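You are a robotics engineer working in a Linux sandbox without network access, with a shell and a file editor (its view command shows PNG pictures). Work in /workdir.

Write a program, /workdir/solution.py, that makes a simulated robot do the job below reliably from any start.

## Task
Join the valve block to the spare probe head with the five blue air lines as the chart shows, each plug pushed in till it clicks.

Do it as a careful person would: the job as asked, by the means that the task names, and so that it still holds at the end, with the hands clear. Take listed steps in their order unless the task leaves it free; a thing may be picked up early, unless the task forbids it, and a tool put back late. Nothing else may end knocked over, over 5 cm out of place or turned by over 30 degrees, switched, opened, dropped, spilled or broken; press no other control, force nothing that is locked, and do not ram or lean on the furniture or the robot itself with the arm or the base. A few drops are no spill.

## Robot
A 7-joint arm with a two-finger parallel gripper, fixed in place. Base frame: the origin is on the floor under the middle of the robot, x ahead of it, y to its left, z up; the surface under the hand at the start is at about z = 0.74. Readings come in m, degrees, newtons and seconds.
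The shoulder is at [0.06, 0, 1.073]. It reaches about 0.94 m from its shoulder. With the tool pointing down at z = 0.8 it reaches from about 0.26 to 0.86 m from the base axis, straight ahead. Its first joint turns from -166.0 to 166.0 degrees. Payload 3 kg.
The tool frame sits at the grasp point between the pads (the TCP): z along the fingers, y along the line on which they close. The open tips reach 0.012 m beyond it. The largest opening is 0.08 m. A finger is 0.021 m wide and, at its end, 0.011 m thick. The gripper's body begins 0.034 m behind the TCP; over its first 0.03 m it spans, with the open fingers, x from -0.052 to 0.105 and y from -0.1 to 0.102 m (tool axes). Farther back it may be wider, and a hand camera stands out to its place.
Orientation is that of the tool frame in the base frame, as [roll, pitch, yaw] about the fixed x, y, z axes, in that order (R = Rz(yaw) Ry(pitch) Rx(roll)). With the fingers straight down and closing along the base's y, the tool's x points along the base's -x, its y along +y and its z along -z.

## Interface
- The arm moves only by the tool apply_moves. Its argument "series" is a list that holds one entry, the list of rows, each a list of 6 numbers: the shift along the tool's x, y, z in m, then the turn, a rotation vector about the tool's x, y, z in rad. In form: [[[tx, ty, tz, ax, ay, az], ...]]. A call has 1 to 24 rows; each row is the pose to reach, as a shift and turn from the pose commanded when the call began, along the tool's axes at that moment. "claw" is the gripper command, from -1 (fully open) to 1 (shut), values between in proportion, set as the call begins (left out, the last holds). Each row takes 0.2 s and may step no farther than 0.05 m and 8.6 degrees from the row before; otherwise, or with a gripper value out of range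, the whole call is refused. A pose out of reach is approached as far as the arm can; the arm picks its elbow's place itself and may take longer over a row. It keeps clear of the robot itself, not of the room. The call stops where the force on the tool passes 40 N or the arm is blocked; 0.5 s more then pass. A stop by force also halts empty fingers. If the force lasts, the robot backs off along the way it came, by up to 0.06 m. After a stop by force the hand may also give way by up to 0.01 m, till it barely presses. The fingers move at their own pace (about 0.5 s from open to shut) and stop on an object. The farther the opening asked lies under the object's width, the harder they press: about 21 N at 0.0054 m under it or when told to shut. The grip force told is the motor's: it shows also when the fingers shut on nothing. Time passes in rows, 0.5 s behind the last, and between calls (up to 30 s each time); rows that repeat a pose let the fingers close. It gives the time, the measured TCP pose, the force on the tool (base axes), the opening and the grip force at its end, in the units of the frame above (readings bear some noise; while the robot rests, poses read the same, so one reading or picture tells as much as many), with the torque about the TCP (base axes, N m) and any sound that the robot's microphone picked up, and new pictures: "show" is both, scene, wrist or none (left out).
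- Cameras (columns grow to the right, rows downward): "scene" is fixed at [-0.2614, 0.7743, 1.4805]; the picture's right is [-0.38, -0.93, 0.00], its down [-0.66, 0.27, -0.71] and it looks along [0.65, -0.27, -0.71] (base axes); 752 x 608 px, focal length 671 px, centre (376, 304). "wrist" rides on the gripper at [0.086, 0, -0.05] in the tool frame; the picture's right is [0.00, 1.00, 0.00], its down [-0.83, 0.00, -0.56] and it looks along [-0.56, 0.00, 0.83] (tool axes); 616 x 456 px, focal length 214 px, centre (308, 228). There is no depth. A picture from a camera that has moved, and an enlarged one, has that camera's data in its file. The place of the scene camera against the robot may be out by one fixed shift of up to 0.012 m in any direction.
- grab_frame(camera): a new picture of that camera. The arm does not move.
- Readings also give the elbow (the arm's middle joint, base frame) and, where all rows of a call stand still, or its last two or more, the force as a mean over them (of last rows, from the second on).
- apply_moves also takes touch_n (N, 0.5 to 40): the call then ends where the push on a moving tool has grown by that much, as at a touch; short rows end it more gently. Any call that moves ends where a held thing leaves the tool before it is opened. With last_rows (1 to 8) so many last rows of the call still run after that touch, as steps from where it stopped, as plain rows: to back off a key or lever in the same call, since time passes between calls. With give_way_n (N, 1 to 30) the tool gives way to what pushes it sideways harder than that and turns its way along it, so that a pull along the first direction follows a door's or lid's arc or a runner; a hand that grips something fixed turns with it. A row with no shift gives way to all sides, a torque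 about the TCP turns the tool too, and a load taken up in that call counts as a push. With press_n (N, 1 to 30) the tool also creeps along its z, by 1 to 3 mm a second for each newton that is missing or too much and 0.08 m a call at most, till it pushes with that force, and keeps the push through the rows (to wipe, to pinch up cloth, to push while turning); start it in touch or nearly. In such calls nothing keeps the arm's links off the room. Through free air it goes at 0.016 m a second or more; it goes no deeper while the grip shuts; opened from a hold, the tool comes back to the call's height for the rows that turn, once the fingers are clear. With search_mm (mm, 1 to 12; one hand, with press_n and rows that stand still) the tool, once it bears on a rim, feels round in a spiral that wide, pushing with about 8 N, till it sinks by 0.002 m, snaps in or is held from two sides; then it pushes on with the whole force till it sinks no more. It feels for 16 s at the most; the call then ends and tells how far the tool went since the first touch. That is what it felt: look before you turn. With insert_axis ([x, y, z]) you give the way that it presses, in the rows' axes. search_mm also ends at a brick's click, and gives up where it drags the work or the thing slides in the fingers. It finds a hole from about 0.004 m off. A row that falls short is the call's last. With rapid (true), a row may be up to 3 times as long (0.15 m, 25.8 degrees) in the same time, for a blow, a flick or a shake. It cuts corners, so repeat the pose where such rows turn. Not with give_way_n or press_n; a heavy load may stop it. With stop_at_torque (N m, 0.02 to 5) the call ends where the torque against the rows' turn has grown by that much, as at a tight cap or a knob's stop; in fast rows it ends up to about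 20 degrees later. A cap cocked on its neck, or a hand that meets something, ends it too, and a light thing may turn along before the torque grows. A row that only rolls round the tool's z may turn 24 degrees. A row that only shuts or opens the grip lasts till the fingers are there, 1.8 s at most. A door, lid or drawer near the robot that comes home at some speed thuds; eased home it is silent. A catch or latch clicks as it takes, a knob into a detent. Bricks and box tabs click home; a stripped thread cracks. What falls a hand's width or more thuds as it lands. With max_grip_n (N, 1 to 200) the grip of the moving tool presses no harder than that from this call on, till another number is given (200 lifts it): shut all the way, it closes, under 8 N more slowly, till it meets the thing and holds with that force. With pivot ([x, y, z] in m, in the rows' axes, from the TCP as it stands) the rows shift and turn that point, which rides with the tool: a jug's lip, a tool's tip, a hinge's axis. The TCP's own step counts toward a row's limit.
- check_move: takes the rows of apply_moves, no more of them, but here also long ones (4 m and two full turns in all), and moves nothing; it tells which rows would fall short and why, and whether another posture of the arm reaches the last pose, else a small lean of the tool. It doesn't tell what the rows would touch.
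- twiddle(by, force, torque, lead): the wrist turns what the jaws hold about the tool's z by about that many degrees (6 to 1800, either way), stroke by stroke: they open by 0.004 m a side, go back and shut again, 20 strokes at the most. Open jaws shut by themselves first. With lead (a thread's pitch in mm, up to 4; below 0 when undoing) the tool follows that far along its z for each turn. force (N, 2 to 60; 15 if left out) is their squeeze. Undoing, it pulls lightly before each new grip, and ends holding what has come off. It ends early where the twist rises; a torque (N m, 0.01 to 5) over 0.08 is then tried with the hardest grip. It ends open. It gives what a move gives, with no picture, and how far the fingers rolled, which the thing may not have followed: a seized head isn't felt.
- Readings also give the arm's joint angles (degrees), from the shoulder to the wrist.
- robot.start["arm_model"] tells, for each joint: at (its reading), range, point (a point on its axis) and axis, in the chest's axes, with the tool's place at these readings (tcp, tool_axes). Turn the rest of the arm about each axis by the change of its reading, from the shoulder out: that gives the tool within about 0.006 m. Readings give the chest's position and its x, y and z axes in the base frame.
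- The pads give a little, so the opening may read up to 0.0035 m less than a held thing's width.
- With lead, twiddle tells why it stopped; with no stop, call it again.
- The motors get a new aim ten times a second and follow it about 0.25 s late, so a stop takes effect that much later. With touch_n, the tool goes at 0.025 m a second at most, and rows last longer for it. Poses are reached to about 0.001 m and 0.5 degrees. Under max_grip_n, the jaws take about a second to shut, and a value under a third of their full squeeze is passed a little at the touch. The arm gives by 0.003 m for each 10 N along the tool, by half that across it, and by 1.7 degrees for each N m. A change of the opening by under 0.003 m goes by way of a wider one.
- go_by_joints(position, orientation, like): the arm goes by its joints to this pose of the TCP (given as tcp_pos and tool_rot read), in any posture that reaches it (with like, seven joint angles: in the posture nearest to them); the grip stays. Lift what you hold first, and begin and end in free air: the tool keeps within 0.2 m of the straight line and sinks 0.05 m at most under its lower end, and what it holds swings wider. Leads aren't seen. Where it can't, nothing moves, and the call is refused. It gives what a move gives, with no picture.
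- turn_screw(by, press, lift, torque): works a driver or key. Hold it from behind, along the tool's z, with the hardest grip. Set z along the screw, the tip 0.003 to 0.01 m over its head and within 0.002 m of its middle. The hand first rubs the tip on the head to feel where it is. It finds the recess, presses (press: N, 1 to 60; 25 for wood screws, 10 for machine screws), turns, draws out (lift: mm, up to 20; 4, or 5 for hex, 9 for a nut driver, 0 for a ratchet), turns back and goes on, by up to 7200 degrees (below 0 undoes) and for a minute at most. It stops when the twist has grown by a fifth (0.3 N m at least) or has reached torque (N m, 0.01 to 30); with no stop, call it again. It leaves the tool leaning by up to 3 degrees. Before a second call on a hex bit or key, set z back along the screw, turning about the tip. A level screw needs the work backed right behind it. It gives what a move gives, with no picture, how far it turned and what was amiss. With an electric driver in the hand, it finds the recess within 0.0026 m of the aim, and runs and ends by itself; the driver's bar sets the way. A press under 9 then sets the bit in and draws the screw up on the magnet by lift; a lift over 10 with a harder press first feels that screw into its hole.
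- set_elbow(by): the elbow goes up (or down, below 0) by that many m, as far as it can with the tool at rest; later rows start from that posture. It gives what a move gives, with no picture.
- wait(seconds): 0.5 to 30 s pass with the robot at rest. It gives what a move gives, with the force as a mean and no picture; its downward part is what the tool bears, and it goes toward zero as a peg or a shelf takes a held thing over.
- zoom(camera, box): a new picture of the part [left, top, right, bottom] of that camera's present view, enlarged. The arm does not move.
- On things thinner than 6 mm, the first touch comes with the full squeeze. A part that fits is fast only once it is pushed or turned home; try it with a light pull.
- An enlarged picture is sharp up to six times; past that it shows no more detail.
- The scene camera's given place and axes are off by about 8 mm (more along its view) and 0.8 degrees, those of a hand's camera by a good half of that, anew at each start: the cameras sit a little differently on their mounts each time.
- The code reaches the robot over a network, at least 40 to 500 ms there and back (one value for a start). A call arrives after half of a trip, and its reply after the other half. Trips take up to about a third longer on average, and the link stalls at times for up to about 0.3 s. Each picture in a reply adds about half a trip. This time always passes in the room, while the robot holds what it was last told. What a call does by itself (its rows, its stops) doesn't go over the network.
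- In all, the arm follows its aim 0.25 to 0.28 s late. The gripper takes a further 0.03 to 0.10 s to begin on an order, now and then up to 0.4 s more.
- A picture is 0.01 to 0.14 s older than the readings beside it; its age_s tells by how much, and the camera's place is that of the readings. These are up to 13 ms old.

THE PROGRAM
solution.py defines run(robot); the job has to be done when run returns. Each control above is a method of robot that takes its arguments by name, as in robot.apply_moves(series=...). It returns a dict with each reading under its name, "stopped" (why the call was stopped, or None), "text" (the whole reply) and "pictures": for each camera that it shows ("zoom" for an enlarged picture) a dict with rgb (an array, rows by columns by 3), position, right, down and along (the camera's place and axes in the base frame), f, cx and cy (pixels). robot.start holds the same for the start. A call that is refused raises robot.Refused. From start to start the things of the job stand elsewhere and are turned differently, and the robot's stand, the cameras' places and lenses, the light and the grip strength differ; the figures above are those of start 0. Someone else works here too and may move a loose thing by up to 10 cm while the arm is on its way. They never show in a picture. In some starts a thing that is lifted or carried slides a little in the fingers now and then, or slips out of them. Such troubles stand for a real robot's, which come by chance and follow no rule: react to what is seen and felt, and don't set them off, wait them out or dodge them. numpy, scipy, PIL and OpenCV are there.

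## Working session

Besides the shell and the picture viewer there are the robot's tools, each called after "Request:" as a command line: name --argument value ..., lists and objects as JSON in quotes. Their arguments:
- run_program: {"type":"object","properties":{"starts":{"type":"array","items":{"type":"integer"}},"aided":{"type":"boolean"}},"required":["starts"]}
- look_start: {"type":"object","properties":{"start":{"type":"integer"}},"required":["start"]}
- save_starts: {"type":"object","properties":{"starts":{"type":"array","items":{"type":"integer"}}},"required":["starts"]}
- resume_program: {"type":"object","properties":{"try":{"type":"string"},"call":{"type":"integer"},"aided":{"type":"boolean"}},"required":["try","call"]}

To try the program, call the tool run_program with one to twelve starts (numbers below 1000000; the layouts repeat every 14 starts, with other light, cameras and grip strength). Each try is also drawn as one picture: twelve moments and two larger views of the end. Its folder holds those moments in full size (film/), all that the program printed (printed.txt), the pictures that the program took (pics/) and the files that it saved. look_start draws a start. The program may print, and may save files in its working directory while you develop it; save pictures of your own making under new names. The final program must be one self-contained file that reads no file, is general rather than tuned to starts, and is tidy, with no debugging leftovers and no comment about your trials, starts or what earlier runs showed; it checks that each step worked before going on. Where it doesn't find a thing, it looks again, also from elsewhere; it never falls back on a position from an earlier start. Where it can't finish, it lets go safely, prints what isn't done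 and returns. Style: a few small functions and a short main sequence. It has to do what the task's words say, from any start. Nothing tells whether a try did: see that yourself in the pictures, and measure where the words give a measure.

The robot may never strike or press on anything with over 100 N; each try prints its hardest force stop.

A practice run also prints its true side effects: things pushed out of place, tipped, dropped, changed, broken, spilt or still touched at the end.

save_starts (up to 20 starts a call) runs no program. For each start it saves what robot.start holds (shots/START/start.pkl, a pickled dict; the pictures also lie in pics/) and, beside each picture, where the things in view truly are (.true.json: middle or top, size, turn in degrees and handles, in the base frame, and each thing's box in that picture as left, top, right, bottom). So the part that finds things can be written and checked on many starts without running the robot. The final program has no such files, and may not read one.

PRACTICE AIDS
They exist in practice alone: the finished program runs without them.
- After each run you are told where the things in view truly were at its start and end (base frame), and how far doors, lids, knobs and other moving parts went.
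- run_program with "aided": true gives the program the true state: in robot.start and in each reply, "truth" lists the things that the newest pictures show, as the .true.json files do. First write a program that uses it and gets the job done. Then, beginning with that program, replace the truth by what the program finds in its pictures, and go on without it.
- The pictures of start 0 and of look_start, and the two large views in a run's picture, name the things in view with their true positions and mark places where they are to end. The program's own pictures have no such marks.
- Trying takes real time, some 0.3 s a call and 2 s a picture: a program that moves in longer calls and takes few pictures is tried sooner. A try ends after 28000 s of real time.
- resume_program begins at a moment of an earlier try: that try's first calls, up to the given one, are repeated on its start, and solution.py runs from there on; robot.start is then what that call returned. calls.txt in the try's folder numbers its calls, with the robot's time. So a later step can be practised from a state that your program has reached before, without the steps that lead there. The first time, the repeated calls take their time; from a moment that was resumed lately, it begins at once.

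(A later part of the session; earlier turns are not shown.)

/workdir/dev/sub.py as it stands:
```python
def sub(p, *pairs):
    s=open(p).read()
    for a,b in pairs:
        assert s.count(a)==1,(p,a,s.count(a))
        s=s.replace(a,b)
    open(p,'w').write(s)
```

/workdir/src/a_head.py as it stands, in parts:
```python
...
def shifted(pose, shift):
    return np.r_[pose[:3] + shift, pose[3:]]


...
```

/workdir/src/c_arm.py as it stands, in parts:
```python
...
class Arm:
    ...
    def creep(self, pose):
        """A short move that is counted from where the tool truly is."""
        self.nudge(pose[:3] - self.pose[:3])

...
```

```bash
cd /workdir && cat src/g_job.py
```

```text
# ---------------------------------------------------------------- handling a plug

def crossing(views, points):
    """Where the views' lines of sight to these points pass closest to each other."""
    across = [np.eye(3) - np.outer(ray, ray) for ray in (unit(p - view.place) for view, p in zip(views, points))]
    return np.linalg.solve(sum(across), sum(a @ p for a, p in zip(across, points)))


def approach(grasp):
    """The poses by which the hand comes down: high up, aside for a first look, and over the grasp for a second."""
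    side = level(grasp[3] + 90)
    side *= np.sign(side @ (Survey.MIDDLE - 0.05 * Y - grasp[:3]))
    aside = shifted(grasp, 0.065 * side + (0.19 if grasp[1] > -0.04 else 0.11) * Z)
    aside[4] = min(aside[4], 30)
    return np.r_[aside[:2], 0.23, aside[3:]], aside, np.r_[grasp[:2], aside[2:]], shifted(grasp, 0.05 * Z)


def close_look(arm, plug, grasp):
    """The plug measured from two sides; the hand ends above the grasp."""
    poses, views, seen = approach(grasp), [], []
    for way in (poses[:2], poses[2:]):
        arm.go(*way, claw=claw_for(OPENING))
        views.append(arm.look(plug.point + 0.01 * plug.axis, 0.042))
        seen.append([near for near in spot_plugs(views[-1], plug.point, 0.018, 0.018) if near.axis @ plug.axis > 0.7])
        if not seen[-1]:
            raise Setback("the plug is not where it was seen")
    guess = Plug(crossing(views, [found[0].point for found in seen]), seen[1][0].axis)
    free = fit_plug(views, guess, np.array([0.005, 0.005, 0.005, 0.15, 0.15]))
    flat = fit_plug(views, seen[1][0], np.array([0.005, 0.005, 0.0003, 0.15, 0.02]))
    log("close", *[f[0] for f in seen], guess, free, flat)  # dev
    best = free if LYING_HEIGHT + 0.0015 < free.point[2] < 0.03 and free.score > flat.score else flat
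    if best.score < 0.4:
        raise Setback("the plug is unclear from close by")
    # A plug that stands on its tip gives way to the hand; it is expected half way down.
    sag = np.clip(0.5 * TIP * best.axis[2], min(0.5 * (LYING_HEIGHT - best.point[2]), 0), 0)
    return Plug(best.point + sag * Z, unit(best.axis - sag / TIP * Z))


def is_direct(plug, grasp):
    return np.allclose(grasp, grasp_of(plug))


def pick_up(arm, plug, grasp):
    """Grips the plug, with the grasp moved to where the plug proves to be; returns it in the tool's axes."""
    true, direct = close_look(arm, plug, grasp), is_direct(plug, grasp)
    grasp = grasp_of(true) if direct else above_bench(shifted(grasp, true.point - plug.point))
    arm.go(shifted(grasp, 0.021 * Z), step=0.015)
    arm.creep(shifted(grasp, 0.017 * Z))
    arm.move(shifted(arm.aim, (grasp - arm.pose)[:3]), step=0.0015, touch_n=4)
    if arm.pose[2] > grasp[2] + 0.004:
        raise Setback("the fingers do not get down beside the plug")
    arm.open_to(0)
    if direct and arm.gap > 0.0113:  # the pads touch the nut
        log("regrip", arm.gap)  # dev
        arm.open_to(OPENING)
        arm.nudge(-0.002 * level(grasp[3]))
        arm.open_to(0)
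    if arm.gap < 0.0015:
        raise Setback("the fingers closed on nothing")
    axes = axes_of(arm.pose)
    return Plug((true.point - arm.pose[:3]) @ axes * [1, 0, 1], unit(true.axis @ axes * [1, 0, 1]))


def in_hand(arm, held):
    """The held plug, slid along its axis and tilted to where the hand's camera shows it now."""
    if not 0.008 < arm.gap < 0.0135:
        raise Setback("the plug does not sit between the pads")
    axes = axes_of(arm.pose)
    point, axis = arm.pose[:3] + axes @ held.point, axes @ held.axis
    slide = slide_of(arm.look(point + 0.008 * axis, 0.029), Plug(point, axis))
    log("held", describe(held), "slide", slide * 1000, 0)  # dev
    tilt = tilt_of(arm.look(point + (slide - 0.005) * axis, 0.01), Plug(point + slide * axis, axis))
    now = Plug(held.point + slide * held.axis, turn(Y, tilt - np.clip(tilt, -2, 2)) @ held.axis)
    if not (-0.003 < now.point @ held.axis < 0.008 and 20 < slant_of(now) < 55):
        raise Setback("the plug has slid in the fingers")
    return now


def way_in(held, port, azimuth):
    """The poses by which the plug comes down over the port, and those by which the hand leaves."""
    hover = upright(held, port + 0.012 * Z, azimuth)
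    seated = shifted(hover, -0.021 * Z)
    clear = shifted(seated, 0.035 * level(azimuth) + 0.018 * Z)
    away = pose_at(clear[:3] + 0.03 * level(azimuth) + 0.1 * Z, azimuth, -15)
    return [shifted(hover, 0.045 * Z), hover], [seated, clear, away]


def come_down(arm, on_rim, aside):
    """Brings the tip just over the rim; coming down aside and then in, the nut pushes a hose out of its way."""
    if aside.any():
        arm.move(shifted(on_rim, 0.055 * Z), shifted(on_rim, aside + 0.055 * Z), step=0.01, touch_n=5)
    arm.go(shifted(on_rim, aside + 0.009 * Z), step=0.01)
    for share, height in [(1, 0.006), (1, 0.0035), (1, 0.001)] + aside.any() * [(s, 0.001) for s in (0.5, 0.15, 0, 0)]:
        arm.creep(shifted(on_rim, share * aside + height * Z))


def push_home(arm, on_rim, force):
    """Pushes the plug down, with this force once it is in; returns whether it sank in and whether it clicked."""
    def clicked():
        return arm.heard("snap") > snaps

    snaps = arm.heard("snap")
    for _ in range(8):
        arm.nudge(-0.003 * Z)
        sunk = on_rim[2] - arm.pose[2] > 0.0022
        if sunk and not clicked() and arm.force[2] > 13:
            log("wiggle")  # dev
            arm.look(on_rim[:3] - 0.012 * Z, 0.04)  # dev
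            circle = [shifted(arm.aim, 0.0017 * level(angle)) for angle in np.arange(0.0, 540, 45)]
            arm.run_rows(circle + [arm.aim] * 3)
        if arm.force[2] > (force if sunk or clicked() else 8):
            break
    off = (arm.pose - on_rim)[:3] * 1000  # dev
    log("push", round(off @ level(on_rim[3]), 1), round(off @ level(on_rim[3] + 90), 1), round(off[2], 1), round(arm.force[2], 1), clicked())  # dev
    return sunk, clicked()


def click_in(arm, held, port, azimuth):
    """Tries spots till the held plug finds the port, then ways in till it clicks; returns how it is held by then."""
    spots, sweeps, found = list(port + TRIALS @ level(azimuth + np.array([0, 90]))), list(SWEEPS), False
    while spots and sweeps:
        held = in_hand(arm, held)
        log("trial" if sweeps[0] == 0 else "sweep", *np.round(TRIALS[-len(spots)] * 1000, 1), sweeps[0])  # dev
        on_rim = upright(held, spots[0], azimuth)
        come_down(arm, on_rim, sweeps[0] * level(azimuth))
        sunk, clicked = push_home(arm, on_rim, 13 if len(sweeps) > 1 else 19)
        if clicked:
            return held
        arm.go(np.r_[arm.aim[:2], on_rim[2] + 0.01, arm.aim[3:]], step=0.004)
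        found |= sunk
        del (sweeps if found else spots)[0]
    raise Setback("the plug did not click")


def insert(arm, held, port, azimuth):
    """Stands the held plug in the port, pushes it in till it clicks and lets go."""
    arm.go(*way_in(held, port, azimuth)[0], step=0.02)
    held = click_in(arm, held, port, azimuth)
    arm.nudge((arm.force[2] - 2) / 2200 * Z)
    arm.open_to(OPENING)
    _, clear, away = way_in(held, port, azimuth)[1]
    arm.move(clear, step=0.005, touch_n=5)
    arm.move(away, step=0.015)


def pull_out(arm, port, azimuth):
    """Grips the plug that stands in the port and draws it out; returns it in the tool's axes."""
    held = Plug(np.array([-0.005, 0.0, 0.009]), unit(X + Z))
    down, (seated, clear, away) = way_in(held, port, azimuth)
    arm.go(REST, claw=claw_for(OPENING))
    arm.go(away, clear, step=0.02)
    arm.creep(clear)
    arm.go(shifted(arm.aim, (seated - arm.pose)[:3]), step=0.003, touch_n=6)
    arm.open_to(0)
    arm.move(down[0], step=0.003)
    if arm.gap < 0.008:
        raise Setback("the plug stays in its port")
    return held


# ---------------------------------------------------------------- the job

def times_near(points, point):
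    return sum(np.linalg.norm(point - other) < 0.03 for other in points)


class Job:
    """What is plugged in and what is held, and the steps that join two ports."""

    def __init__(self, arm, ports):
        self.arm, self.ports, self.filled = arm, ports, {}
        self.held = self.taken = self.grip = self.before = self.tail = self.course = self.clutter = self.anchor = None
        self.failed, self.caught, self.left, self.setbacks, self.tail_tries = [], [], [], 0, 0

    @property
    def boxes(self):
        return FIXTURE + [self.ports[k] + STANDING_PLUG for k in self.filled]

    def survey(self, behind):
        """Looks over the mat, after each setback from another side, and if asked also behind the valve block."""
        def halves(y):
            areas = (patch(np.array([x, y, 0]), X, Y, 0.15, 0.075, 0.075) for x in (-0.15, 0.15))
            return [self.arm.look(area.reshape(-1, 3), 0.015) for area in areas]

        aside = (0, 0.05, -0.05)[self.setbacks % 3]
        self.arm.hover(viewpoint(np.array([aside, -0.045, 0.0]), 0.30, FRONT, 18), claw=-1)
        views = halves(-0.2)
        if behind:
            self.arm.move(viewpoint(np.array([aside, 0.085, 0.0]), 0.35 if self.filled else 0.31, FRONT, 22))
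        return Survey(views + halves(-0.02), self.boxes)

    def choose(self, mat, worths):
        """The plug that is best taken next and a grasp for it; one that lies badly is only moved."""
        boxes, choices = self.boxes + SURROUNDINGS, []
        for plug, worth in worths:
            clutter = mat.clutter(plug, lifted=False)
            clutter = clutter[np.argsort(np.linalg.norm(clutter - plug.point, axis=1))[:900]]
            failed = [grasp for point, grasp in self.failed if np.linalg.norm(point - plug.point) < 0.008]
            for grasp, cost in [(grasp_of(plug), -3), *other_grasps(plug, mat.course(plug))]:
                room, gap = hand_room(grasp, boxes), room_among(clutter, grasp)
                if room > 0.004 and grasp[2] < plug.point[2] + 0.016:
                    merit = 50 * min(room, 0.02) + 1000 * min(gap, 0.0035) + 100 * min(gap, 0.01) - cost
                    repeats = sum(np.sum(axes_of(grasp) * axes_of(old)) > 2.85 for old in failed)
                    choices.append((worth + merit - 1.5 * len(failed) - 2 * repeats, plug, grasp))
                    if cost < 0 and merit > 7 and not failed:
                        break
        for value, plug, grasp in sorted(choices, key=lambda choice: -choice[0])[:100]:
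            if self.arm.reaches(*approach(grasp), grasp):
                log("choose", plug, "direct" if is_direct(plug, grasp) else grasp, value)  # dev
                return plug, grasp
        raise Setback("no plug lies where it can be taken")

    def take(self, mat, worths, anchor=None):
        """Picks up the best of these plugs; returns whether it is held so that it can be pushed in."""
        plug, grasp = self.choose(mat, worths)
        self.course, self.clutter = mat.course(plug), mat.clutter(plug, lifted=True)
        self.anchor = self.course[:40][-1] if anchor is None else anchor
        self.failed.append((plug.point, grasp))
        self.held = pick_up(self.arm, plug, grasp)
        self.taken, self.grip = plug, self.arm.aim
        self.draw(shifted(self.grip, 0.03 * Z))
        self.failed.pop()
        return is_direct(plug, grasp) and 0.009 < self.arm.gap < 0.0128

    def draw(self, *waypoints):
        """Moves the held line with a light pull; one that holds fast is laid back where it was taken."""
        self.arm.move(*waypoints, step=0.01, touch_n=5 + 3 * times_near(self.caught, self.taken.point))
        if "force" in (self.arm.reply["stopped"] or ""):
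            self.caught.append(self.taken.point)
            self.set_down(self.grip)
            raise Setback("the line is caught")
        if self.arm.gap < 0.0015:
            raise Setback("the line has slipped out of the fingers")

    def put_down(self):
        """Lays the held plug on a clear place, pointing away from its anchor; a line with none goes along the mat."""
        def merit(place):
            room = clearness(place, self.clutter, here) + min(leeway(place, self.boxes), 0.012)
            return room - 0.01 * times_near(self.left, place.point)

        arm, here, places = self.arm, self.arm.pose[:3], []
        lead = np.clip(here[2], 0.06, 0.17) * Z
        self.left.append(self.taken.point)
        if self.anchor is not None:
            skew = wrapped(azimuth_of(self.taken.axis) - azimuth_of(self.taken.point - self.anchor))
            places = places_around(self.anchor, (-200, 20), np.clip(skew, SKEW, -SKEW), self.boxes)
        if not places:
            places, lead = places_around(-0.15 * Y, (-16, 13), 0, FIXTURE), 0.35 * Z - 0.25 * X
        for self.tail in sorted(places, key=merit, reverse=True)[:80]:
            pose, regrasp = lying(self.held, self.tail), grasp_of(self.tail)
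            if (hand_room(pose, self.boxes + SURROUNDINGS) > 0.004
                    and arm.reaches(shifted(pose, lead), pose, *approach(regrasp), regrasp)):
                break
        else:
            self.tail, pose = self.taken, self.grip
        log("put", self.tail, lead)  # dev
        self.draw(np.r_[here[:2], max(here[2], min(pose[2] + lead[2], 0.19)), arm.aim[3:]], shifted(pose, lead))
        self.set_down(pose)

    def set_down(self, pose):
        self.arm.move(shifted(pose, 0.012 * Z), step=0.01, touch_n=6)
        self.arm.move(np.r_[self.arm.aim[:2], pose[2], self.arm.aim[3:]], step=0.002, touch_n=4)
        self.let_go()

    def let_go(self):
        self.arm.open_to(OPENING)
        self.held = None
        self.arm.rise(0.2)

    def take_line(self, port):
        """Picks up a free line: first one on the fixture or at the edge, then the one that frees the most room."""
        def worth(plug):
            course, clutter = mat.course(plug), mat.clutter(plug, lifted=True)
            urgent = 9 * (max(course[:, 1].max(), plug.point[1]) > -0.005) + 3 * (plug.point[1] < -0.25)
            room = max(clearness(place, clutter, port - 0.18 * Y) for place in places[::2])
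            return plug.score + urgent + 150 * room - 20 * min(times_near(self.caught, plug.point), 1)

        mat = self.before = self.survey(behind=not self.filled or self.setbacks > 0)
        places = places_around(port, BEARINGS, SKEW, self.boxes)
        troubles = self.caught + [point for point, _ in self.failed]
        free = [plug for plug in mat.plugs if len(mat.course(plug)) > 4 and times_near(troubles, plug.point) < 6]
        return self.take(mat, [(plug, worth(plug)) for plug in free])

    def lift_line(self):
        """Raises the held line over its middle, or as near there as the arm reaches, till it hangs free."""
        middle = np.clip(self.course.mean(0), [-0.1, -0.18, 0], [0.1, 0.06, 0]) + 0.25 * Z
        top = pose_at([0, -0.15, 0.385], self.arm.aim[3], 45)
        ways = [[pose_at(middle + share * (top[:3] - middle), top[3], lean), np.r_[top[:4], lean, 0]]
                for share, lean in product((0, 0.3, 0.6), (45, 25))]
        self.anchor = None
        self.draw(*self.arm.first_in_reach(ways))

    def plug_valve(self, valve):
        """Lays the far end of the hanging line ready on the mat and pushes its near end into the valve."""
        arm, port = self.arm, self.ports[valve]
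        places = places_around(port, BEARINGS, SKEW, self.boxes)
        for self.tail in sorted(places, key=lambda place: -clearness(place, self.clutter, port - 0.18 * Y))[:60]:
            out = azimuth_of(self.tail.axis) - SKEW
            hang = pose_at(self.tail.point * [1, 1, 0] + 0.081 * level(out - 48) + 0.385 * Z, out - 70, 45)
            lay = [shifted(hang, -0.075 * Z), pose_at(hang[:3] + 0.12 * level(out + 146) - 0.165 * Z, out - 50, 40),
                   pose_at(port * [1, 1, 0] + 0.05 * level(out - 30) + 0.16 * Z, out - 30, 10)]
            down, leave = way_in(self.held, port, out - 30)
            if (room_among(self.clutter, leave[0]) > 0.002 and hand_room(leave[0], FIXTURE[2:]) > 0.008
                    and arm.reaches(hang, *lay, *down, *leave, *approach(grasp_of(self.tail)), grasp_of(self.tail))):
                break
        else:
            raise Setback("no place for the far end is in reach")
        log("lay", self.tail, clearness(self.tail, self.clutter, self.tail.point))  # dev
        arm.go(hang, step=0.02)
        arm.note(arm.robot.wait(seconds=2), arm.aim)
        arm.go(*lay, step=0.02)
        insert(arm, self.held, port, out - 30)
        self.held, self.filled[valve], self.tail_tries = None, out - 30, 0

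    def take_tail(self, port):
        """Picks up the plug at the far end of the line that stands in this port."""
        def signs(plug):
            expected = np.linalg.norm(plug.point - self.tail.point) < 0.07 and plug.axis @ self.tail.axis > 0.5
            new = all(np.linalg.norm(plug.point - old.point) > 0.012 or plug.axis @ old.axis < 0.8
                      for old in self.before.plugs)
            log("signs", plug, expected, new, mat.leads_to(plug, port), len(mat.course(plug)))  # dev
            return int(expected) + new + mat.leads_to(plug, port) + 0.1 * plug.score

        self.tail_tries += 1
        mat = self.survey(behind=False)
        best = max((plug for plug in mat.plugs if np.linalg.norm(plug.point - port) < HOSE), key=signs, default=None)
        if best is None or signs(best) < 2:
            self.tail_tries += 1
            raise Setback("the line's far end is not in view")
        self.tail = best
        return self.take(mat, [(best, 0)], port)

    def plug_probe(self, valve, probe):
        """Pushes the held end of the valve's line into the probe."""
        arm, port = self.arm, self.ports[probe]
        between = (port + self.ports[valve]) / 2 * X - 0.1 * Y + 0.2 * Z
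        for azimuth in FRONT + np.array([-15, -30, 0, -45, 15]):
            before = upright(self.held, port + 0.06 * Z + 0.05 * level(azimuth), azimuth)
            ready = [pose_at(between, azimuth, 25), before]
            if arm.reaches(*ready, *sum(way_in(self.held, port, azimuth), [])):
                break
        arm.go(*ready, step=0.025)
        insert(arm, self.held, port, azimuth)
        self.held, self.filled[probe] = None, azimuth

    def start_over(self, port):
        """Takes the line out of this port and lays it on the mat again."""
        self.held, self.anchor = pull_out(self.arm, self.ports[port], self.filled[port]), None
        del self.filled[port]
        self.recover()

    def advance(self, valve, probe):
        """Does the next step toward joining these two ports."""
        if probe in self.filled or (valve in self.filled and self.tail_tries >= 6):
            self.start_over(probe if probe in self.filled else valve)
        elif valve not in self.filled and self.take_line(self.ports[valve]):
            self.lift_line()
            self.plug_valve(valve)
        elif valve in self.filled and self.take_tail(self.ports[valve]):
            self.plug_probe(valve, probe)
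        else:
            self.put_down()

    def recover(self):
        """Gets the hand empty and clear."""
        if self.arm.aim[4] < -30:
            self.arm.move(shifted(self.arm.aim, 0.05 * Z + 0.05 * level(self.arm.aim[3])), step=0.01)
        try:
            if self.held is not None and self.arm.gap > 0.0015:
                return self.put_down()
        except Setback as why:
            print(f"While laying a line down: {why}.")
        self.let_go()

    def check_ports(self):
        """Forgets the plugs that have come out again."""
        self.arm.move(REST)
        self.arm.hover(viewpoint(self.ports[7] - 0.03 * Y, 0.26, FRONT, 35))
        view = self.arm.look(self.ports, 0.02)
        self.filled = {k: azimuth for k, azimuth in self.filled.items() if not is_open(view, self.ports[k])}
        log("ports", "".join(PORT_NAMES[k] for k in range(10) if not is_open(view, self.ports[k])))  # dev

    def joined(self, pair):
        return all(port in self.filled for port in pair)

    def join(self, pair):
        """Joins two ports with a line; returns whether that was done."""
        self.setbacks, self.left = 0, []
        for _ in range(16):
            try:
                self.advance(*pair)
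            except (Setback, self.arm.robot.Refused) as why:
                print(f"Line {name_of(pair)}: {why}.")
                log("SETBACK", str(why))  # dev
                shot(self.arm)  # dev
                self.setbacks += 1
                self.recover()
            if self.joined(pair):
                return True
        return False


def name_of(pair):
    return "-".join(PORT_NAMES[port] for port in pair)


def join_all(job, pairs):
    """Joins the pairs in turn, a line that has come loose first; returns those left undone."""
    undone = pairs
    for _ in range(len(pairs) + 3):
        if not undone or not job.join(max(undone, key=lambda pair: sum(port in job.filled for port in pair))):
            break
        job.check_ports()
        undone = [pair for pair in pairs if not job.joined(pair)]
    return undone


def run(robot):
    arm = Arm(robot)
    try:
        ports = find_bench(arm)
        chart = read_chart(arm)
    except (Setback, robot.Refused) as why:
        print(f"Not done, no line is joined: {why}.")
        return
    undone = join_all(Job(arm, ports), list(enumerate(chart))[::-1])
    arm.move(REST)
    shot(arm, "done")  # dev
    print(f"Not done: {', '.join(map(name_of, undone))}." if undone else "All five lines are joined.")
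```

```bash
cd /workdir && diff old/src_ctx7b/g_job.py src/g_job.py; diff old/src_ctx7b/a_head.py src/a_head.py; cat src/a_head.py; cat src/c_arm.py; ls dev; cat build.py
```

```text
88,89c88,98
< def push_home(arm, held, spot, azimuth, force):
<     """Pushes the plug down at this spot, with this force once it is in; returns whether it sank in and clicked."""
---
> def come_down(arm, on_rim, aside):
>     """Brings the tip just over the rim; coming down aside and then in, the nut pushes a hose out of its way."""
>     if aside.any():
>         arm.move(shifted(on_rim, 0.055 * Z), shifted(on_rim, aside + 0.055 * Z), step=0.01, touch_n=5)
>     arm.go(shifted(on_rim, aside + 0.009 * Z), step=0.01)
>     for share, height in [(1, 0.006), (1, 0.0035), (1, 0.001)] + aside.any() * [(s, 0.001) for s in (0.5, 0.15, 0, 0)]:
>         arm.creep(shifted(on_rim, share * aside + height * Z))
> 
> 
> def push_home(arm, on_rim, force):
>     """Pushes the plug down, with this force once it is in; returns whether it sank in and whether it clicked."""
93,96c102
<     level_with_rim, snaps = upright(held, spot, azimuth), arm.heard("snap")
<     arm.go(shifted(level_with_rim, 0.009 * Z))
<     for height in (0.006, 0.0035, 0.001):
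<         arm.creep(shifted(level_with_rim, height * Z))
---
>     snaps = arm.heard("snap")
99c105
<         sunk = level_with_rim[2] - arm.pose[2] > 0.0022
---
>         sunk = on_rim[2] - arm.pose[2] > 0.0022
102,103c108,110
<             arm.look(spot + 0.012 * Z, 0.04)  # dev
<             arm.run_rows([shifted(arm.aim, 0.0017 * level(angle)) for angle in np.arange(0.0, 540, 45)] + [arm.aim] * 3)
---
>             arm.look(on_rim[:3] - 0.012 * Z, 0.04)  # dev
>             circle = [shifted(arm.aim, 0.0017 * level(angle)) for angle in np.arange(0.0, 540, 45)]
>             arm.run_rows(circle + [arm.aim] * 3)
106,107c113,114
<     off = (arm.pose - level_with_rim)[:3] * 1000  # dev
<     log("push", round(off @ level(azimuth), 1), round(off @ level(azimuth + 90), 1), round(off[2], 1), round(arm.force[2], 1), clicked())  # dev
---
>     off = (arm.pose - on_rim)[:3] * 1000  # dev
>     log("push", round(off @ level(on_rim[3]), 1), round(off @ level(on_rim[3] + 90), 1), round(off[2], 1), round(arm.force[2], 1), clicked())  # dev
111,116c118,132
< def sweep_in(arm, held, port, azimuth, start):
<     """Brings the plug in anew, low over the port from this far in front, to push aside a hose that lies in its way."""
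<     above, low = (upright(held, port + height * Z, azimuth) for height in (0.055, 0.007))
<     shift = start * level(azimuth)
<     arm.move(above, shifted(above, shift), shifted(low, shift), low, step=0.01, touch_n=5)
<     arm.go(way_in(held, port, azimuth)[0][-1], step=0.01)
---
> def click_in(arm, held, port, azimuth):
>     """Tries spots till the held plug finds the port, then ways in till it clicks; returns how it is held by then."""
>     spots, sweeps, found = list(port + TRIALS @ level(azimuth + np.array([0, 90]))), list(SWEEPS), False
>     while spots and sweeps:
>         held = in_hand(arm, held)
>         log("trial" if sweeps[0] == 0 else "sweep", *np.round(TRIALS[-len(spots)] * 1000, 1), sweeps[0])  # dev
>         on_rim = upright(held, spots[0], azimuth)
>         come_down(arm, on_rim, sweeps[0] * level(azimuth))
>         sunk, clicked = push_home(arm, on_rim, 13 if len(sweeps) > 1 else 19)
>         if clicked:
>             return held
>         arm.go(np.r_[arm.aim[:2], on_rim[2] + 0.01, arm.aim[3:]], step=0.004)
>         found |= sunk
>         del (sweeps if found else spots)[0]
>     raise Setback("the plug did not click")
121d136
<     spots, sweeps = list(port + TRIALS @ level(azimuth + np.array([0, 90]))), [0.05, -0.02]
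123,136c138
<     while True:
<         held = in_hand(arm, held)
<         log("trial", *np.round(TRIALS[-len(spots)] * 1000, 1))  # dev
<         sunk, clicked = push_home(arm, held, spots[0], azimuth, 13 if sweeps else 19)
<         if clicked:
<             break
<         arm.go(np.r_[arm.aim[:2], upright(held, port + 0.01 * Z, azimuth)[2], arm.aim[3:]], step=0.004)
<         if sunk and sweeps:
<             log("sweep")  # dev
<             sweep_in(arm, held, port, azimuth, sweeps.pop(0))
<         elif not sunk and len(spots) > 1:
<             del spots[0]
<         else:
<             raise Setback("the plug did not click")
---
>     held = click_in(arm, held, port, azimuth)
46a47,48
> # How much nearer to the hand the plug comes down, try by try, while a hose keeps it from going home.
> SWEEPS = (0, 0.014, -0.014, 0.014)
"""Joins the valve block to the probe head with the five air lines, as the chart shows.

Work is done in the bench frame: its origin lies on the bench under the middle valve,
x runs along the valves, y toward the probe head and z up. Lengths are in metres and
angles in degrees. A tool pose is [x, y, z, azimuth, lean, roll]: the hand's camera is on
the side of the azimuth, and the fingers lean that way from straight down.
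"""
from dataclasses import dataclass
from itertools import product

import cv2
import numpy as np
from scipy import ndimage
from scipy.optimize import least_squares, linear_sum_assignment
from scipy.spatial import cKDTree
from scipy.spatial.transform import Rotation

X, Y, Z = np.eye(3)
BENCH_HEIGHT = 0.74
PORT_NAMES = "ABCDE12345"
PORTS = np.array([[0.048 * k, 0.0, 0.036] for k in range(-2, 3)]
                 + [[0.064 * k, 0.095, 0.112] for k in range(-2, 3)])
RING_RADIUS = 0.008

# A plug is placed by its grip point, on its axis in the black sleeve.
# Pieces of its outline: what lies inside, from and to where along the axis, at which radius,
# from and to which angle off the line of sight, and whether it faces the tip (1), the hose (-1) or aside.
OUTLINE = ([(kind, along, radius, (angle, angle), 0) for angle in (-87, 87) for kind, along, radius in (
    ("blue", (-0.0082, -0.0062), 0.0055), ("dark", (-0.004, 0.0005), 0.0059),
    ("dark", (0.0010, 0.0055), 0.0059), ("metal", (0.022, 0.026), 0.0023))]
    + [("blue", (-0.005, -0.005), 0.0059, (a - 10, a + 10), 1) for a in (-52, -26, 0, 26, 52)]
    + [("blue", (-0.0089, -0.0089), 0.0055, (a - 15, a + 15), -1) for a in (-50, 50)]
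    + [("dark", (0.0071, 0.0071), 0.0068, (-30, 30), 1), ("metal", (0.0287, 0.0287), 0.0004, (-90, 90), 1)])
TIP, LYING_HEIGHT, HOSE = 0.029, 0.0063, 0.31
RIM_BIAS = 2.0  # the sleeve's rounded rim makes a plug look tilted by this much

CAMERA_PLACE = np.array([0.086, 0.0, -0.05])
CAMERA_AXES = np.array([[0.0, 1.0, 0.0], [-0.827, 0.0, -0.562], [-0.562, 0.0, 0.827]])
CAMERA_TILT = 34.2
FRONT = -90.0
REST = np.array([0, -0.14, 0.3, FRONT, 0, 0])
OPENING = 0.022
# The bearings from a valve at which a line's far end is laid down, and how far its plug then points off them.
BEARINGS, SKEW = (-112, -56), -33
# Where the tip is tried on a port: nearer to the hand, and aside.
TRIALS = np.array([(0, 0), (-2.8, 0), (2.8, 0), (-5.5, -0.7), (5.5, 0.7), (-1.5, 2), (1.5, -2)]) / 1000
# How much nearer to the hand the plug comes down, try by try, while a hose keeps it from going home.
SWEEPS = (0, 0.014, -0.014, 0.014)

# Boxes by two corners: a plug over its port, the fixture and what stands around the mat.
STANDING_PLUG = np.array([(-0.008, -0.008, 0), (0.008, 0.008, 0.04)])
FIXTURE = [((-0.127, -0.018, 0), (0.127, 0.037, 0.036)), ((-0.147, -0.013, 0), (0.147, 0.013, 0.008)),
           ((-0.179, 0.08, 0), (0.179, 0.11, 0.113)), ((-0.192, 0.068, 0), (0.192, 0.122, 0.006))]
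SURROUNDINGS = [((-1, 0.15, 0), (1, 1, 0.08)), ((-1, 0.19, 0), (1, 1, 0.2)), ((-1, 0.24, 0), (1, 1, 1)),
                ((-1, -0.27, 0), (-0.255, 1, 0.036)), ((-1, -0.02, 0), (-0.25, 1, 0.05)),
                ((0.262, -0.27, 0), (1, 1, 0.036)), ((-1, -0.1, 0), (-0.35, 1, 0.2)), ((0.35, -0.27, 0), (1, 1, 0.16))]
# The hand in the tool's axes, as boxes and how far each is padded: body, camera, wrist and fingers.
HAND = [((-0.02, -0.1, -0.09), (0.02, 0.1, -0.036)), ((0, -0.05, -0.092), (0, 0.05, -0.092)),
        ((0.085, -0.014, -0.08), (0.109, 0.014, -0.047)), ((0.05, -0.012, -0.08), (0.09, 0.012, -0.05)),
        ((0, 0, -0.28), (0, 0, -0.11)),
        ((-0.0105, -0.026, -0.008), (0.0105, 0.026, 0.012)), ((-0.0105, -0.039, -0.036), (0.0105, 0.039, -0.008))]
PADDING = np.array([0, 0.061, 0, 0, 0.055, 0, 0])


class Setback(Exception):
    """A step did not work out."""


@dataclass
class Plug:
    point: np.ndarray
    axis: np.ndarray
    score: float = 1.0


def unit(v):
    return np.asarray(v, float) / np.linalg.norm(v, axis=-1, keepdims=True)


def level(azimuth):
    """The level direction at this many degrees from x."""
    a = np.radians(azimuth)
    return np.stack([np.cos(a), np.sin(a), np.zeros_like(a)], -1)


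def azimuth_of(v):
    return np.degrees(np.arctan2(v[1], v[0]))


def wrapped(angle):
    return (angle + 180) % 360 - 180


def turn(axis, degrees):
    return Rotation.from_rotvec(np.radians(degrees) * np.asarray(axis, float)).as_matrix()


def pose_at(point, azimuth, lean, roll=0.0):
    return np.r_[point, azimuth, lean, roll]


def axes_of(pose):
    return Rotation.from_euler("xyz", [180 + pose[5], -pose[4], pose[3]], degrees=True).as_matrix()


def pose_from(point, axes):
    roll, pitch, yaw = Rotation.from_matrix(axes).as_euler("xyz", degrees=True)
    return pose_at(point, yaw, -pitch, wrapped(roll - 180))


def shifted(pose, shift):
    return np.r_[pose[:3] + shift, pose[3:]]


def viewpoint(target, distance, azimuth, tilt):
    """The pose in which the hand's camera looks at target, tilted toward azimuth from straight above."""
    pose = pose_at(target, azimuth, CAMERA_TILT - tilt)
    return shifted(pose, -axes_of(pose) @ (CAMERA_PLACE + distance * CAMERA_AXES[2]))


# ---------------------------------------------------------------- the arm

def claw_for(gap):
    return 1 - gap / 0.04


class Arm:
    """The robot, commanded and read in the bench frame."""

    def __init__(self, robot):
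        self.robot, self.reply, self.sounds = robot, robot.start, []
        self.lens = robot.start["pictures"]["wrist"]
        self.mount = np.zeros(6)
        self.origin, self.frame = np.zeros(3), np.eye(3)
        self.aim = self.pose

    def shift_frame(self, origin, axes):
        """Takes a new frame, given in the present one."""
        self.origin, self.frame = self.origin + self.frame @ origin, self.frame @ axes
        self.aim = pose_from((self.aim[:3] - origin) @ axes, axes.T @ axes_of(self.aim))

    @property
    def pose(self):
        axes = Rotation.from_euler("xyz", self.reply["tool_rot"], degrees=True).as_matrix()
        return pose_from((self.reply["tcp_pos"] - self.origin) @ self.frame, self.frame.T @ axes)

    @property
    def force(self):
        return np.array(self.reply.get("mean force", self.reply["wrist_force"])) @ self.frame

    @property
    def gap(self):
        return self.reply["finger_gap"]

    @property
    def trouble(self):
        """Why the last call ended early or fell short, or None."""
        return self.reply["stopped"] or ("out of reach" if "out of reach" in self.reply["text"] else None)

    def unwound(self, pose):
        """The pose with its azimuth counted from the robot's side, so that the wrist stays in its range."""
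        home = azimuth_of(-self.origin @ self.frame - pose[:3])
        return np.r_[pose[:3], home + wrapped(pose[3] - home), pose[4:]]

    def series(self, poses):
        """The poses as rows counted from the aim; a turn goes on past half a circle without a jump."""
        axes, twist, rows = axes_of(self.aim), np.zeros(3), []
        for pose in poses:
            short = Rotation.from_matrix(axes.T @ axes_of(pose)).as_rotvec()
            long = short * (1 - 2 * np.pi / max(np.linalg.norm(short), 1e-9))
            twist = short if np.linalg.norm(short - twist) <= np.linalg.norm(long - twist) else long
            rows.append(np.r_[(pose[:3] - self.aim[:3]) @ axes, twist].tolist())
        return [rows]

    def note(self, reply, aim):
        """Takes in a reply; the aim is kept while the tool follows it, as rows count from the aim."""
        self.reply = reply
        self.sounds += [line for line in reply["text"].splitlines() if line.startswith("heard")]
        miss = self.pose - aim
        miss[3:] = wrapped(miss[3:])
        self.aim = aim + miss * (1 if self.trouble else 0.1 * (np.linalg.norm(self.force) < 3))
        log_reply(self, miss)  # dev

    def run_rows(self, poses, **options):
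        self.note(self.robot.apply_moves(series=self.series(poses), **options), poses[-1])
        return self.trouble

    def path(self, waypoints, step, angle=8):
        poses, here = [], self.unwound(self.aim)
        for there in map(self.unwound, waypoints):
            change = np.abs(there - here)
            count = max(np.linalg.norm(change[:3]) / step, (np.hypot(*change[3:5]) + change[5]) / angle, 1)
            poses += list(np.linspace(here, there, int(np.ceil(count)) + 1)[1:])
            here = there
        return poses

    def move(self, *waypoints, step=0.045, **options):
        """Goes through the waypoints; returns why it stopped early, or None."""
        poses = self.path(waypoints, step)
        poses.append(poses[-1])
        for first in range(0, len(poses), 24):
            if self.run_rows(poses[first:first + 24], **options):
                break
        return self.trouble

    def reaches(self, *waypoints):
        try:
            return "fall short" not in self.robot.check_move(series=self.series(self.path(waypoints, 1.0, 70)))["text"]
        except self.robot.Refused:
            return False

    def first_in_reach(self, ways):
        """The first of the ways that the arm can go, or else the last."""
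        return next((way for way in ways[:-1] if self.reaches(*way)), ways[-1])

    def go(self, *waypoints, slack=0.004, **options):
        """A move that has to arrive."""
        if self.move(*waypoints, **options):
            miss = self.pose - waypoints[-1]
            if np.linalg.norm(miss[:3]) > slack or np.abs(wrapped(miss[3:])).max() > 750 * slack:
                raise Setback(f"a move fell short ({self.trouble})")

    def swing(self, position, axes, posture):
        """Goes by the joints to a pose in the base frame, near this posture; returns whether a way was found."""
        orientation, like = Rotation.from_matrix(axes).as_euler("xyz", degrees=True).tolist(), posture.tolist()
        try:
            self.reply = self.robot.go_by_joints(position=position.tolist(), orientation=orientation, like=like)
        except self.robot.Refused:
            return False
        self.note(self.reply, self.pose)
        return True

    def tool_at(self, posture):
        """The tool's place and axes in the base frame at these joint angles."""
        model = self.robot.start["arm_model"]
        place, axes = np.array(model["tcp"]), np.array(model["tool_axes"]).T
        for point, axis, change in list(zip(model["point"], model["axis"], posture - model["at"]))[::-1]:
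            place, axes = point + turn(axis, change) @ (place - point), turn(axis, change) @ axes
        return self.reply["chest position"] + place, axes

    def come_round(self, pose):
        """Brings an arm that lies beyond the mast on its stand round to the pose's side, by standing it upright."""
        here, bearing = np.array(self.reply["joint angles"]), azimuth_of(self.origin + self.frame @ pose[:3])
        aside = here + [33 * np.sign(wrapped(azimuth_of(self.reply["tcp_pos"]) - bearing)), 0, 0, 0, 0, 0, 0]
        postures = [here, aside, [aside[0], -10, aside[2], 25, 0, 30, aside[6]],
                    [bearing, -10, 0, 25, 0, 30, 0], [bearing, -15, 0, 115, 0, 80, 0]]
        for first, last in zip(postures, postures[1:]):
            for posture in np.linspace(first, last, 4)[1:]:
                self.swing(*self.tool_at(posture), posture)

    def swing_to(self, pose):
        """Goes to a pose in free air, with the elbow up and the wrist amid its range; returns whether it got there."""
        position = self.origin + self.frame @ pose[:3]
        posture = np.array([azimuth_of(position), 10, 0, 115, 0, 65, 0])
        return self.swing(position, self.frame @ axes_of(pose), posture) or (self.reaches(pose) and not self.move(pose))

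    def hover(self, pose, **options):
        """Goes to a pose high over the mat, by way of the rest posture if the arm has got twisted."""
        joints = self.reply["joint angles"]
        if abs(joints[2]) > 25 or abs(joints[4]) > 75 or not self.reaches(pose):
            self.move(REST)
            self.swing_to(REST)
        self.move(pose, **options)

    def nudge(self, shift, **options):
        self.run_rows([shifted(self.aim, shift * share) for share in (0.5, 1, 1, 1)], **options)

    def creep(self, pose):
        """A short move that is counted from where the tool truly is."""
        self.nudge(pose[:3] - self.pose[:3])

    def rise(self, height):
        self.move(shifted(self.aim, max(height - self.aim[2], 0.01) * Z), step=0.02)

    def open_to(self, gap):
        for _ in range(3):
            self.nudge(0 * Z, claw=claw_for(gap))
            if not self.reply["stopped"]:
                break

    def heard(self, sound):
        """How often this sound has been heard so far."""
        return sum(line.count(sound) for line in self.sounds)

    def view_of(self, picture, mount):
        axes = np.array([picture["right"], picture["down"], picture["along"]])
        place, axes = remounted(np.array(picture["position"]), axes, mount)
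        return View(picture["rgb"], (place - self.origin) @ self.frame, axes @ self.frame,
                    picture["f"], np.array([picture["cx"], picture["cy"]]))

    def look(self, points, margin):
        """An enlarged picture of these points, with a margin around them, from the hand's camera."""
        size = np.array(self.lens["rgb"].shape[1::-1])
        local = ((np.atleast_2d(points) - self.pose[:3]) @ axes_of(self.pose) - CAMERA_PLACE) @ CAMERA_AXES.T
        spots = np.vstack([(local[:, :2] + s) / np.maximum(local[:, 2:], 0.02) for s in (-margin, margin)])
        pixels = size / 2 + self.lens["f"] * spots
        box = size * np.clip((np.ptp(pixels, axis=0) / size).max(), 1 / 6, 1)
        corner = np.clip((pixels.min(0) + pixels.max(0) - box) / 2, 0, size - box)
        reply = self.robot.zoom(camera="wrist", box=[int(v) for v in np.r_[corner, corner + box]])
        view = self.view_of(reply["pictures"]["zoom"], self.mount)
        record(self, view, reply)  # dev
        return view


base.py
benches.pkl
cal0.pkl
e1.py
e10.py
e11.py
e12.py
e13.py
e14.py
e2.py
e3.py
e4.py
e5.py
e6.py
e7.py
e8.py
e9.py
fix.py
hooks.py
k2.py
kin.py
lay.py
lib.py
m.py
meas.py
meas2.py
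meas3.py
mkres.py
mont.py
resume.py
s.sh
sub.py
sum.sh
t1.py
t2.py
t3.py
t4.py
import sys,glob
parts=sorted(glob.glob('src/*.py'))
mode=sys.argv[1] if len(sys.argv)>1 else 'dev'
text=''.join(open(p).read() for p in parts)
if mode=='final':
    text=''.join(l for l in text.splitlines(True) if not l.rstrip().endswith('# dev')).rstrip()+'\n'
else:
    if mode!='dev': text+='\n\n'+open(mode).read()
    text+=open('dev/hooks.py').read()
compile(text,'solution.py','exec')
open('solution.py','w').write(text); print(len(text.splitlines()),'lines')
```

```bash
cd /workdir && python - <<'E'
exec(open('dev/sub.py').read())
sub('src/g_job.py',("""    for share, height in [(1, 0.006), (1, 0.0035), (1, 0.001)] + aside.any() * [(s, 0.001) for s in (0.5, 0.15, 0, 0)]:
        arm.creep(shifted(on_rim, share * aside + height * Z))
""","""    for height in (0.006, 0.0035, 0.001):
        arm.creep(shifted(on_rim, aside + height * Z))
    for share in (0.5, 0.15, 0, 0) if aside.any() else ():
        arm.creep(shifted(on_rim, share * aside + 0.001 * Z))
"""))
E
cat dev/e13.py | head -30; echo ----; cat dev/e14.py | head -40; echo ----; cat dev/hooks.py; cat dev/sum.sh; cat dev/s.sh; ls | head -80
```

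```text
def depth(arm, tag):
    r = arm.robot.grab_frame(camera="scene")
    t = r.get("truth") or []
    if isinstance(t, dict): t = t.get("things", [])
    out = []
    for x in t:
        if x.get("name") == "air line plug":
            p = (np.array(x["centre"]) - arm.origin) @ arm.frame
            k = np.linalg.norm(PORTS + 0.009 * Z - p, axis=1).argmin()
            if np.linalg.norm(PORTS[k] + 0.009 * Z - p) < 0.015:
                out.append(f"{PORT_NAMES[k]}:{x['centre'][2] * 1000 - 749 - PORTS[k][2] * 1000:.1f}")
                if not SHOWN: SHOWN.append(1); log("TRUTH", x)
    log("DEPTH", tag, "z", round(arm.pose[2] * 1000, 1), "F", round(arm.force[2], 1), *sorted(out))
SHOWN = []
_push_home = push_home
def push_home(arm, held, spot, azimuth, force):
    sunk, clicked = _push_home(arm, held, spot, azimuth, force)
    if clicked:
        depth(arm, "click")
        for _ in range(4):
            if arm.force[2] > 16: break
            arm.nudge(-0.002 * Z); depth(arm, "more")
    return sunk, clicked
_insert = insert
def insert(arm, *a):
    _insert(arm, *a); depth(arm, "left")
_check = Job.check_ports
def check_ports(self):
    _check(self); depth(self.arm, "check")
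Job.check_ports = check_ports
----


def run(robot):
    robot.start.setdefault("pictures", {})
    robot.start["pictures"]["wrist"] = robot.grab_frame(camera="wrist")["pictures"]["wrist"]
    robot.start["pictures"]["scene"] = robot.grab_frame(camera="scene")["pictures"]["scene"]
    arm = Arm(robot)
    arm.shift_frame(np.array([0.3699951076761478, 0.6482804071792531, 0.7397214561215179]), np.array([[0.7072673878247997, 0.7069461380610862, 0.0], [-0.7069461380610862, 0.7072673878247997, 0.0], [0.0, 0.0, 0.9999999999999999]]))
    arm.mount = np.array([0.0017245754331025054, -0.0017333795625870218, 0.0008939978399590916, -0.0011514293995117106, -0.0008305814178336625, 0.0030319743602436446])
    held = Plug(np.array([-0.006223479490806224, 0, 0.009476661951909476]), np.array([np.sin(np.radians(45.1)), 0, np.cos(np.radians(45.1))]))
    port = PORTS[np.linalg.norm(PORTS - arm.pose[:3], axis=1).argmin()]
    try: click_in(arm, held, port, -105.0)
    except Setback as why: log("SETBACK", why)
    arm.look(port + 0.012 * Z, 0.04)
    print("".join(l for l in open("log.txt") if l.startswith(("push", "sweep", "trial", "wiggle", "SETB"))))
----


import pickle as _pickle, sys as _sys, time as _time
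_REC = []
_T0 = _time.time()
np.set_printoptions(suppress=True, linewidth=200)
_LOG = open('log.txt','w',buffering=1) if 'robot_link' in ' '.join(_sys.argv) or __name__=='<run_path>' else _sys.stdout
def _p(*a): print(*a, file=_LOG)
def log(*a):
    _p(*[np.round(x, 4) if isinstance(x, (np.ndarray, float)) else
            f"Plug({np.round(x.point*1000,1)},az{azimuth_of(x.axis):.0f},ax{np.round(x.axis,2)},s{x.score:.2f})" if isinstance(x, Plug) else x for x in a])
def _who(skip=('log_reply','note','run_rows','nudge','open_to','move','go','record','look','_who','<listcomp>','<lambda>','shot')):
    f = _sys._getframe(1)
    while f.f_code.co_name in skip: f = f.f_back
    return f.f_code.co_name
def log_reply(arm, miss):
    r = arm.reply
    extra = [l[:170] for l in r['text'].splitlines() if not l.startswith(('time','tcp_pos','tool_rot','wrist_force','mean force','moment','finger_','joint','elbow','chest','truth','stops so far'))]
    extra = [l.replace('the force on the tool changed by as much as was asked','touch').split('; the commanded')[0] for l in extra]
    _p(f"  [{r['time']:.0f} {_who()}]", np.round(arm.pose[:3]*1000, 1), np.round(arm.pose[3:]).astype(int), 'miss', np.round(np.linalg.norm(miss[:3])*1000, 1), np.round(np.abs(miss[3:]).max(), 1),
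          'F', np.round(arm.force, 1), 'gap', round(r['finger_gap']*1000, 1), 'q', np.round(r['joint angles']).astype(int).tolist(), 'el', round(r['elbow'][2], 2), *extra)
def _truth(arm, reply):
    t = reply.get('truth') or []
    if isinstance(t, dict): t = t.get('things', [])
    return [((np.array(x['centre']) - arm.origin) @ arm.frame, x.get('yaw', 0) - azimuth_of(arm.frame[:, 0]), x.get('tilt')) for x in t if x.get('name') == 'air line plug']
def record(arm, view, reply, label=None):
    _REC.append(dict(label=label or _who(), jpg=cv2.imencode('.jpg', view.rgb, [cv2.IMWRITE_JPEG_QUALITY, 97, cv2.IMWRITE_JPEG_SAMPLING_FACTOR, cv2.IMWRITE_JPEG_SAMPLING_FACTOR_444])[1], cam=(view.place, view.axes, view.focal, view.centre), pose=arm.pose,
                     truth=_truth(arm, reply), time=arm.reply['time'], gap=arm.reply['finger_gap'], frame=(arm.origin, arm.frame, arm.mount)))
    _p(f"  <pic {len(_REC)-1} {_REC[-1]['label']}>")
def shot(arm, label='scene'):
    c = arm.view_of(arm.robot.start['pictures']['scene'], np.zeros(6)) if 'scene' in arm.robot.start.get('pictures', {}) else arm.scene
    px = c.project(np.array(list(product([-0.22, 0.22], [-0.26, 0.12], [0, 0.18]))))
    lo, hi = np.clip(px.min(0), 0, [752, 608]), np.clip(px.max(0), 0, [752, 608])
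    r = arm.robot.zoom(camera='scene', box=[int(v) for v in np.r_[lo, hi]])
    record(arm, arm.view_of(r['pictures']['zoom'], np.zeros(6)), r, label)
_run = run
def run(robot):
    try: _run(robot)
    finally:
        _pickle.dump(_REC, open('rec.pkl', 'wb')); print('real time', round(_time.time() - _T0))
def describe(p):
    pt, ax = p.point, p.axis
    return f"(along {(pt[0]+pt[2])*707:.1f} up {(pt[0]-pt[2])*707:.1f} y {pt[1]*1000:.1f} pitch {np.degrees(np.arctan2(ax[0],ax[2]))-45:.1f} s {p.score:.2f})"
#!/bin/bash
# one line per start
for d in runs/$1_start*; do echo -n "== ${d#*start} (L$(( ${d#*start} % 14 ))): "; grep -h "^sweep\|^regrip\|^wiggle\|^push\|^SETBACK\|^put\|^lay\|^choose\|heard: [^s]\|limit at\|blocked" $d/log.txt | awk '{ if ($1=="push") printf "%s", ($6=="True"?"+ ":($4<-3?"v":"-")); else if ($1=="choose") printf "%s", ($0~/direct/?"D":"o"); else if ($1=="SETBACK") printf "[%s] ", substr($0,9,34); else if ($1=="regrip") printf "r"; else if ($1=="sweep") printf "S"; else if ($1=="wiggle") printf "w"; else if ($1=="put") printf "put "; else if ($1=="lay") printf "l"; else if ($0~/heard/) printf "{%s}", substr($0,index($0,"heard:")+7,12); else printf "{STOP}"}'; grep "^ports" $d/log.txt | tail -1; done
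#!/bin/bash
# brief log
grep -v "^  <pic\|^  \[\|^signs\|^survey" runs/$1*/log.txt | sed 's/,ax\[[^]]*\]//g; s/  */ /g; s/Plug//g' | cut -c1-${2:-200}
build.py
dev
old
pics
runs
shots
solution.py
src
start0
v
```

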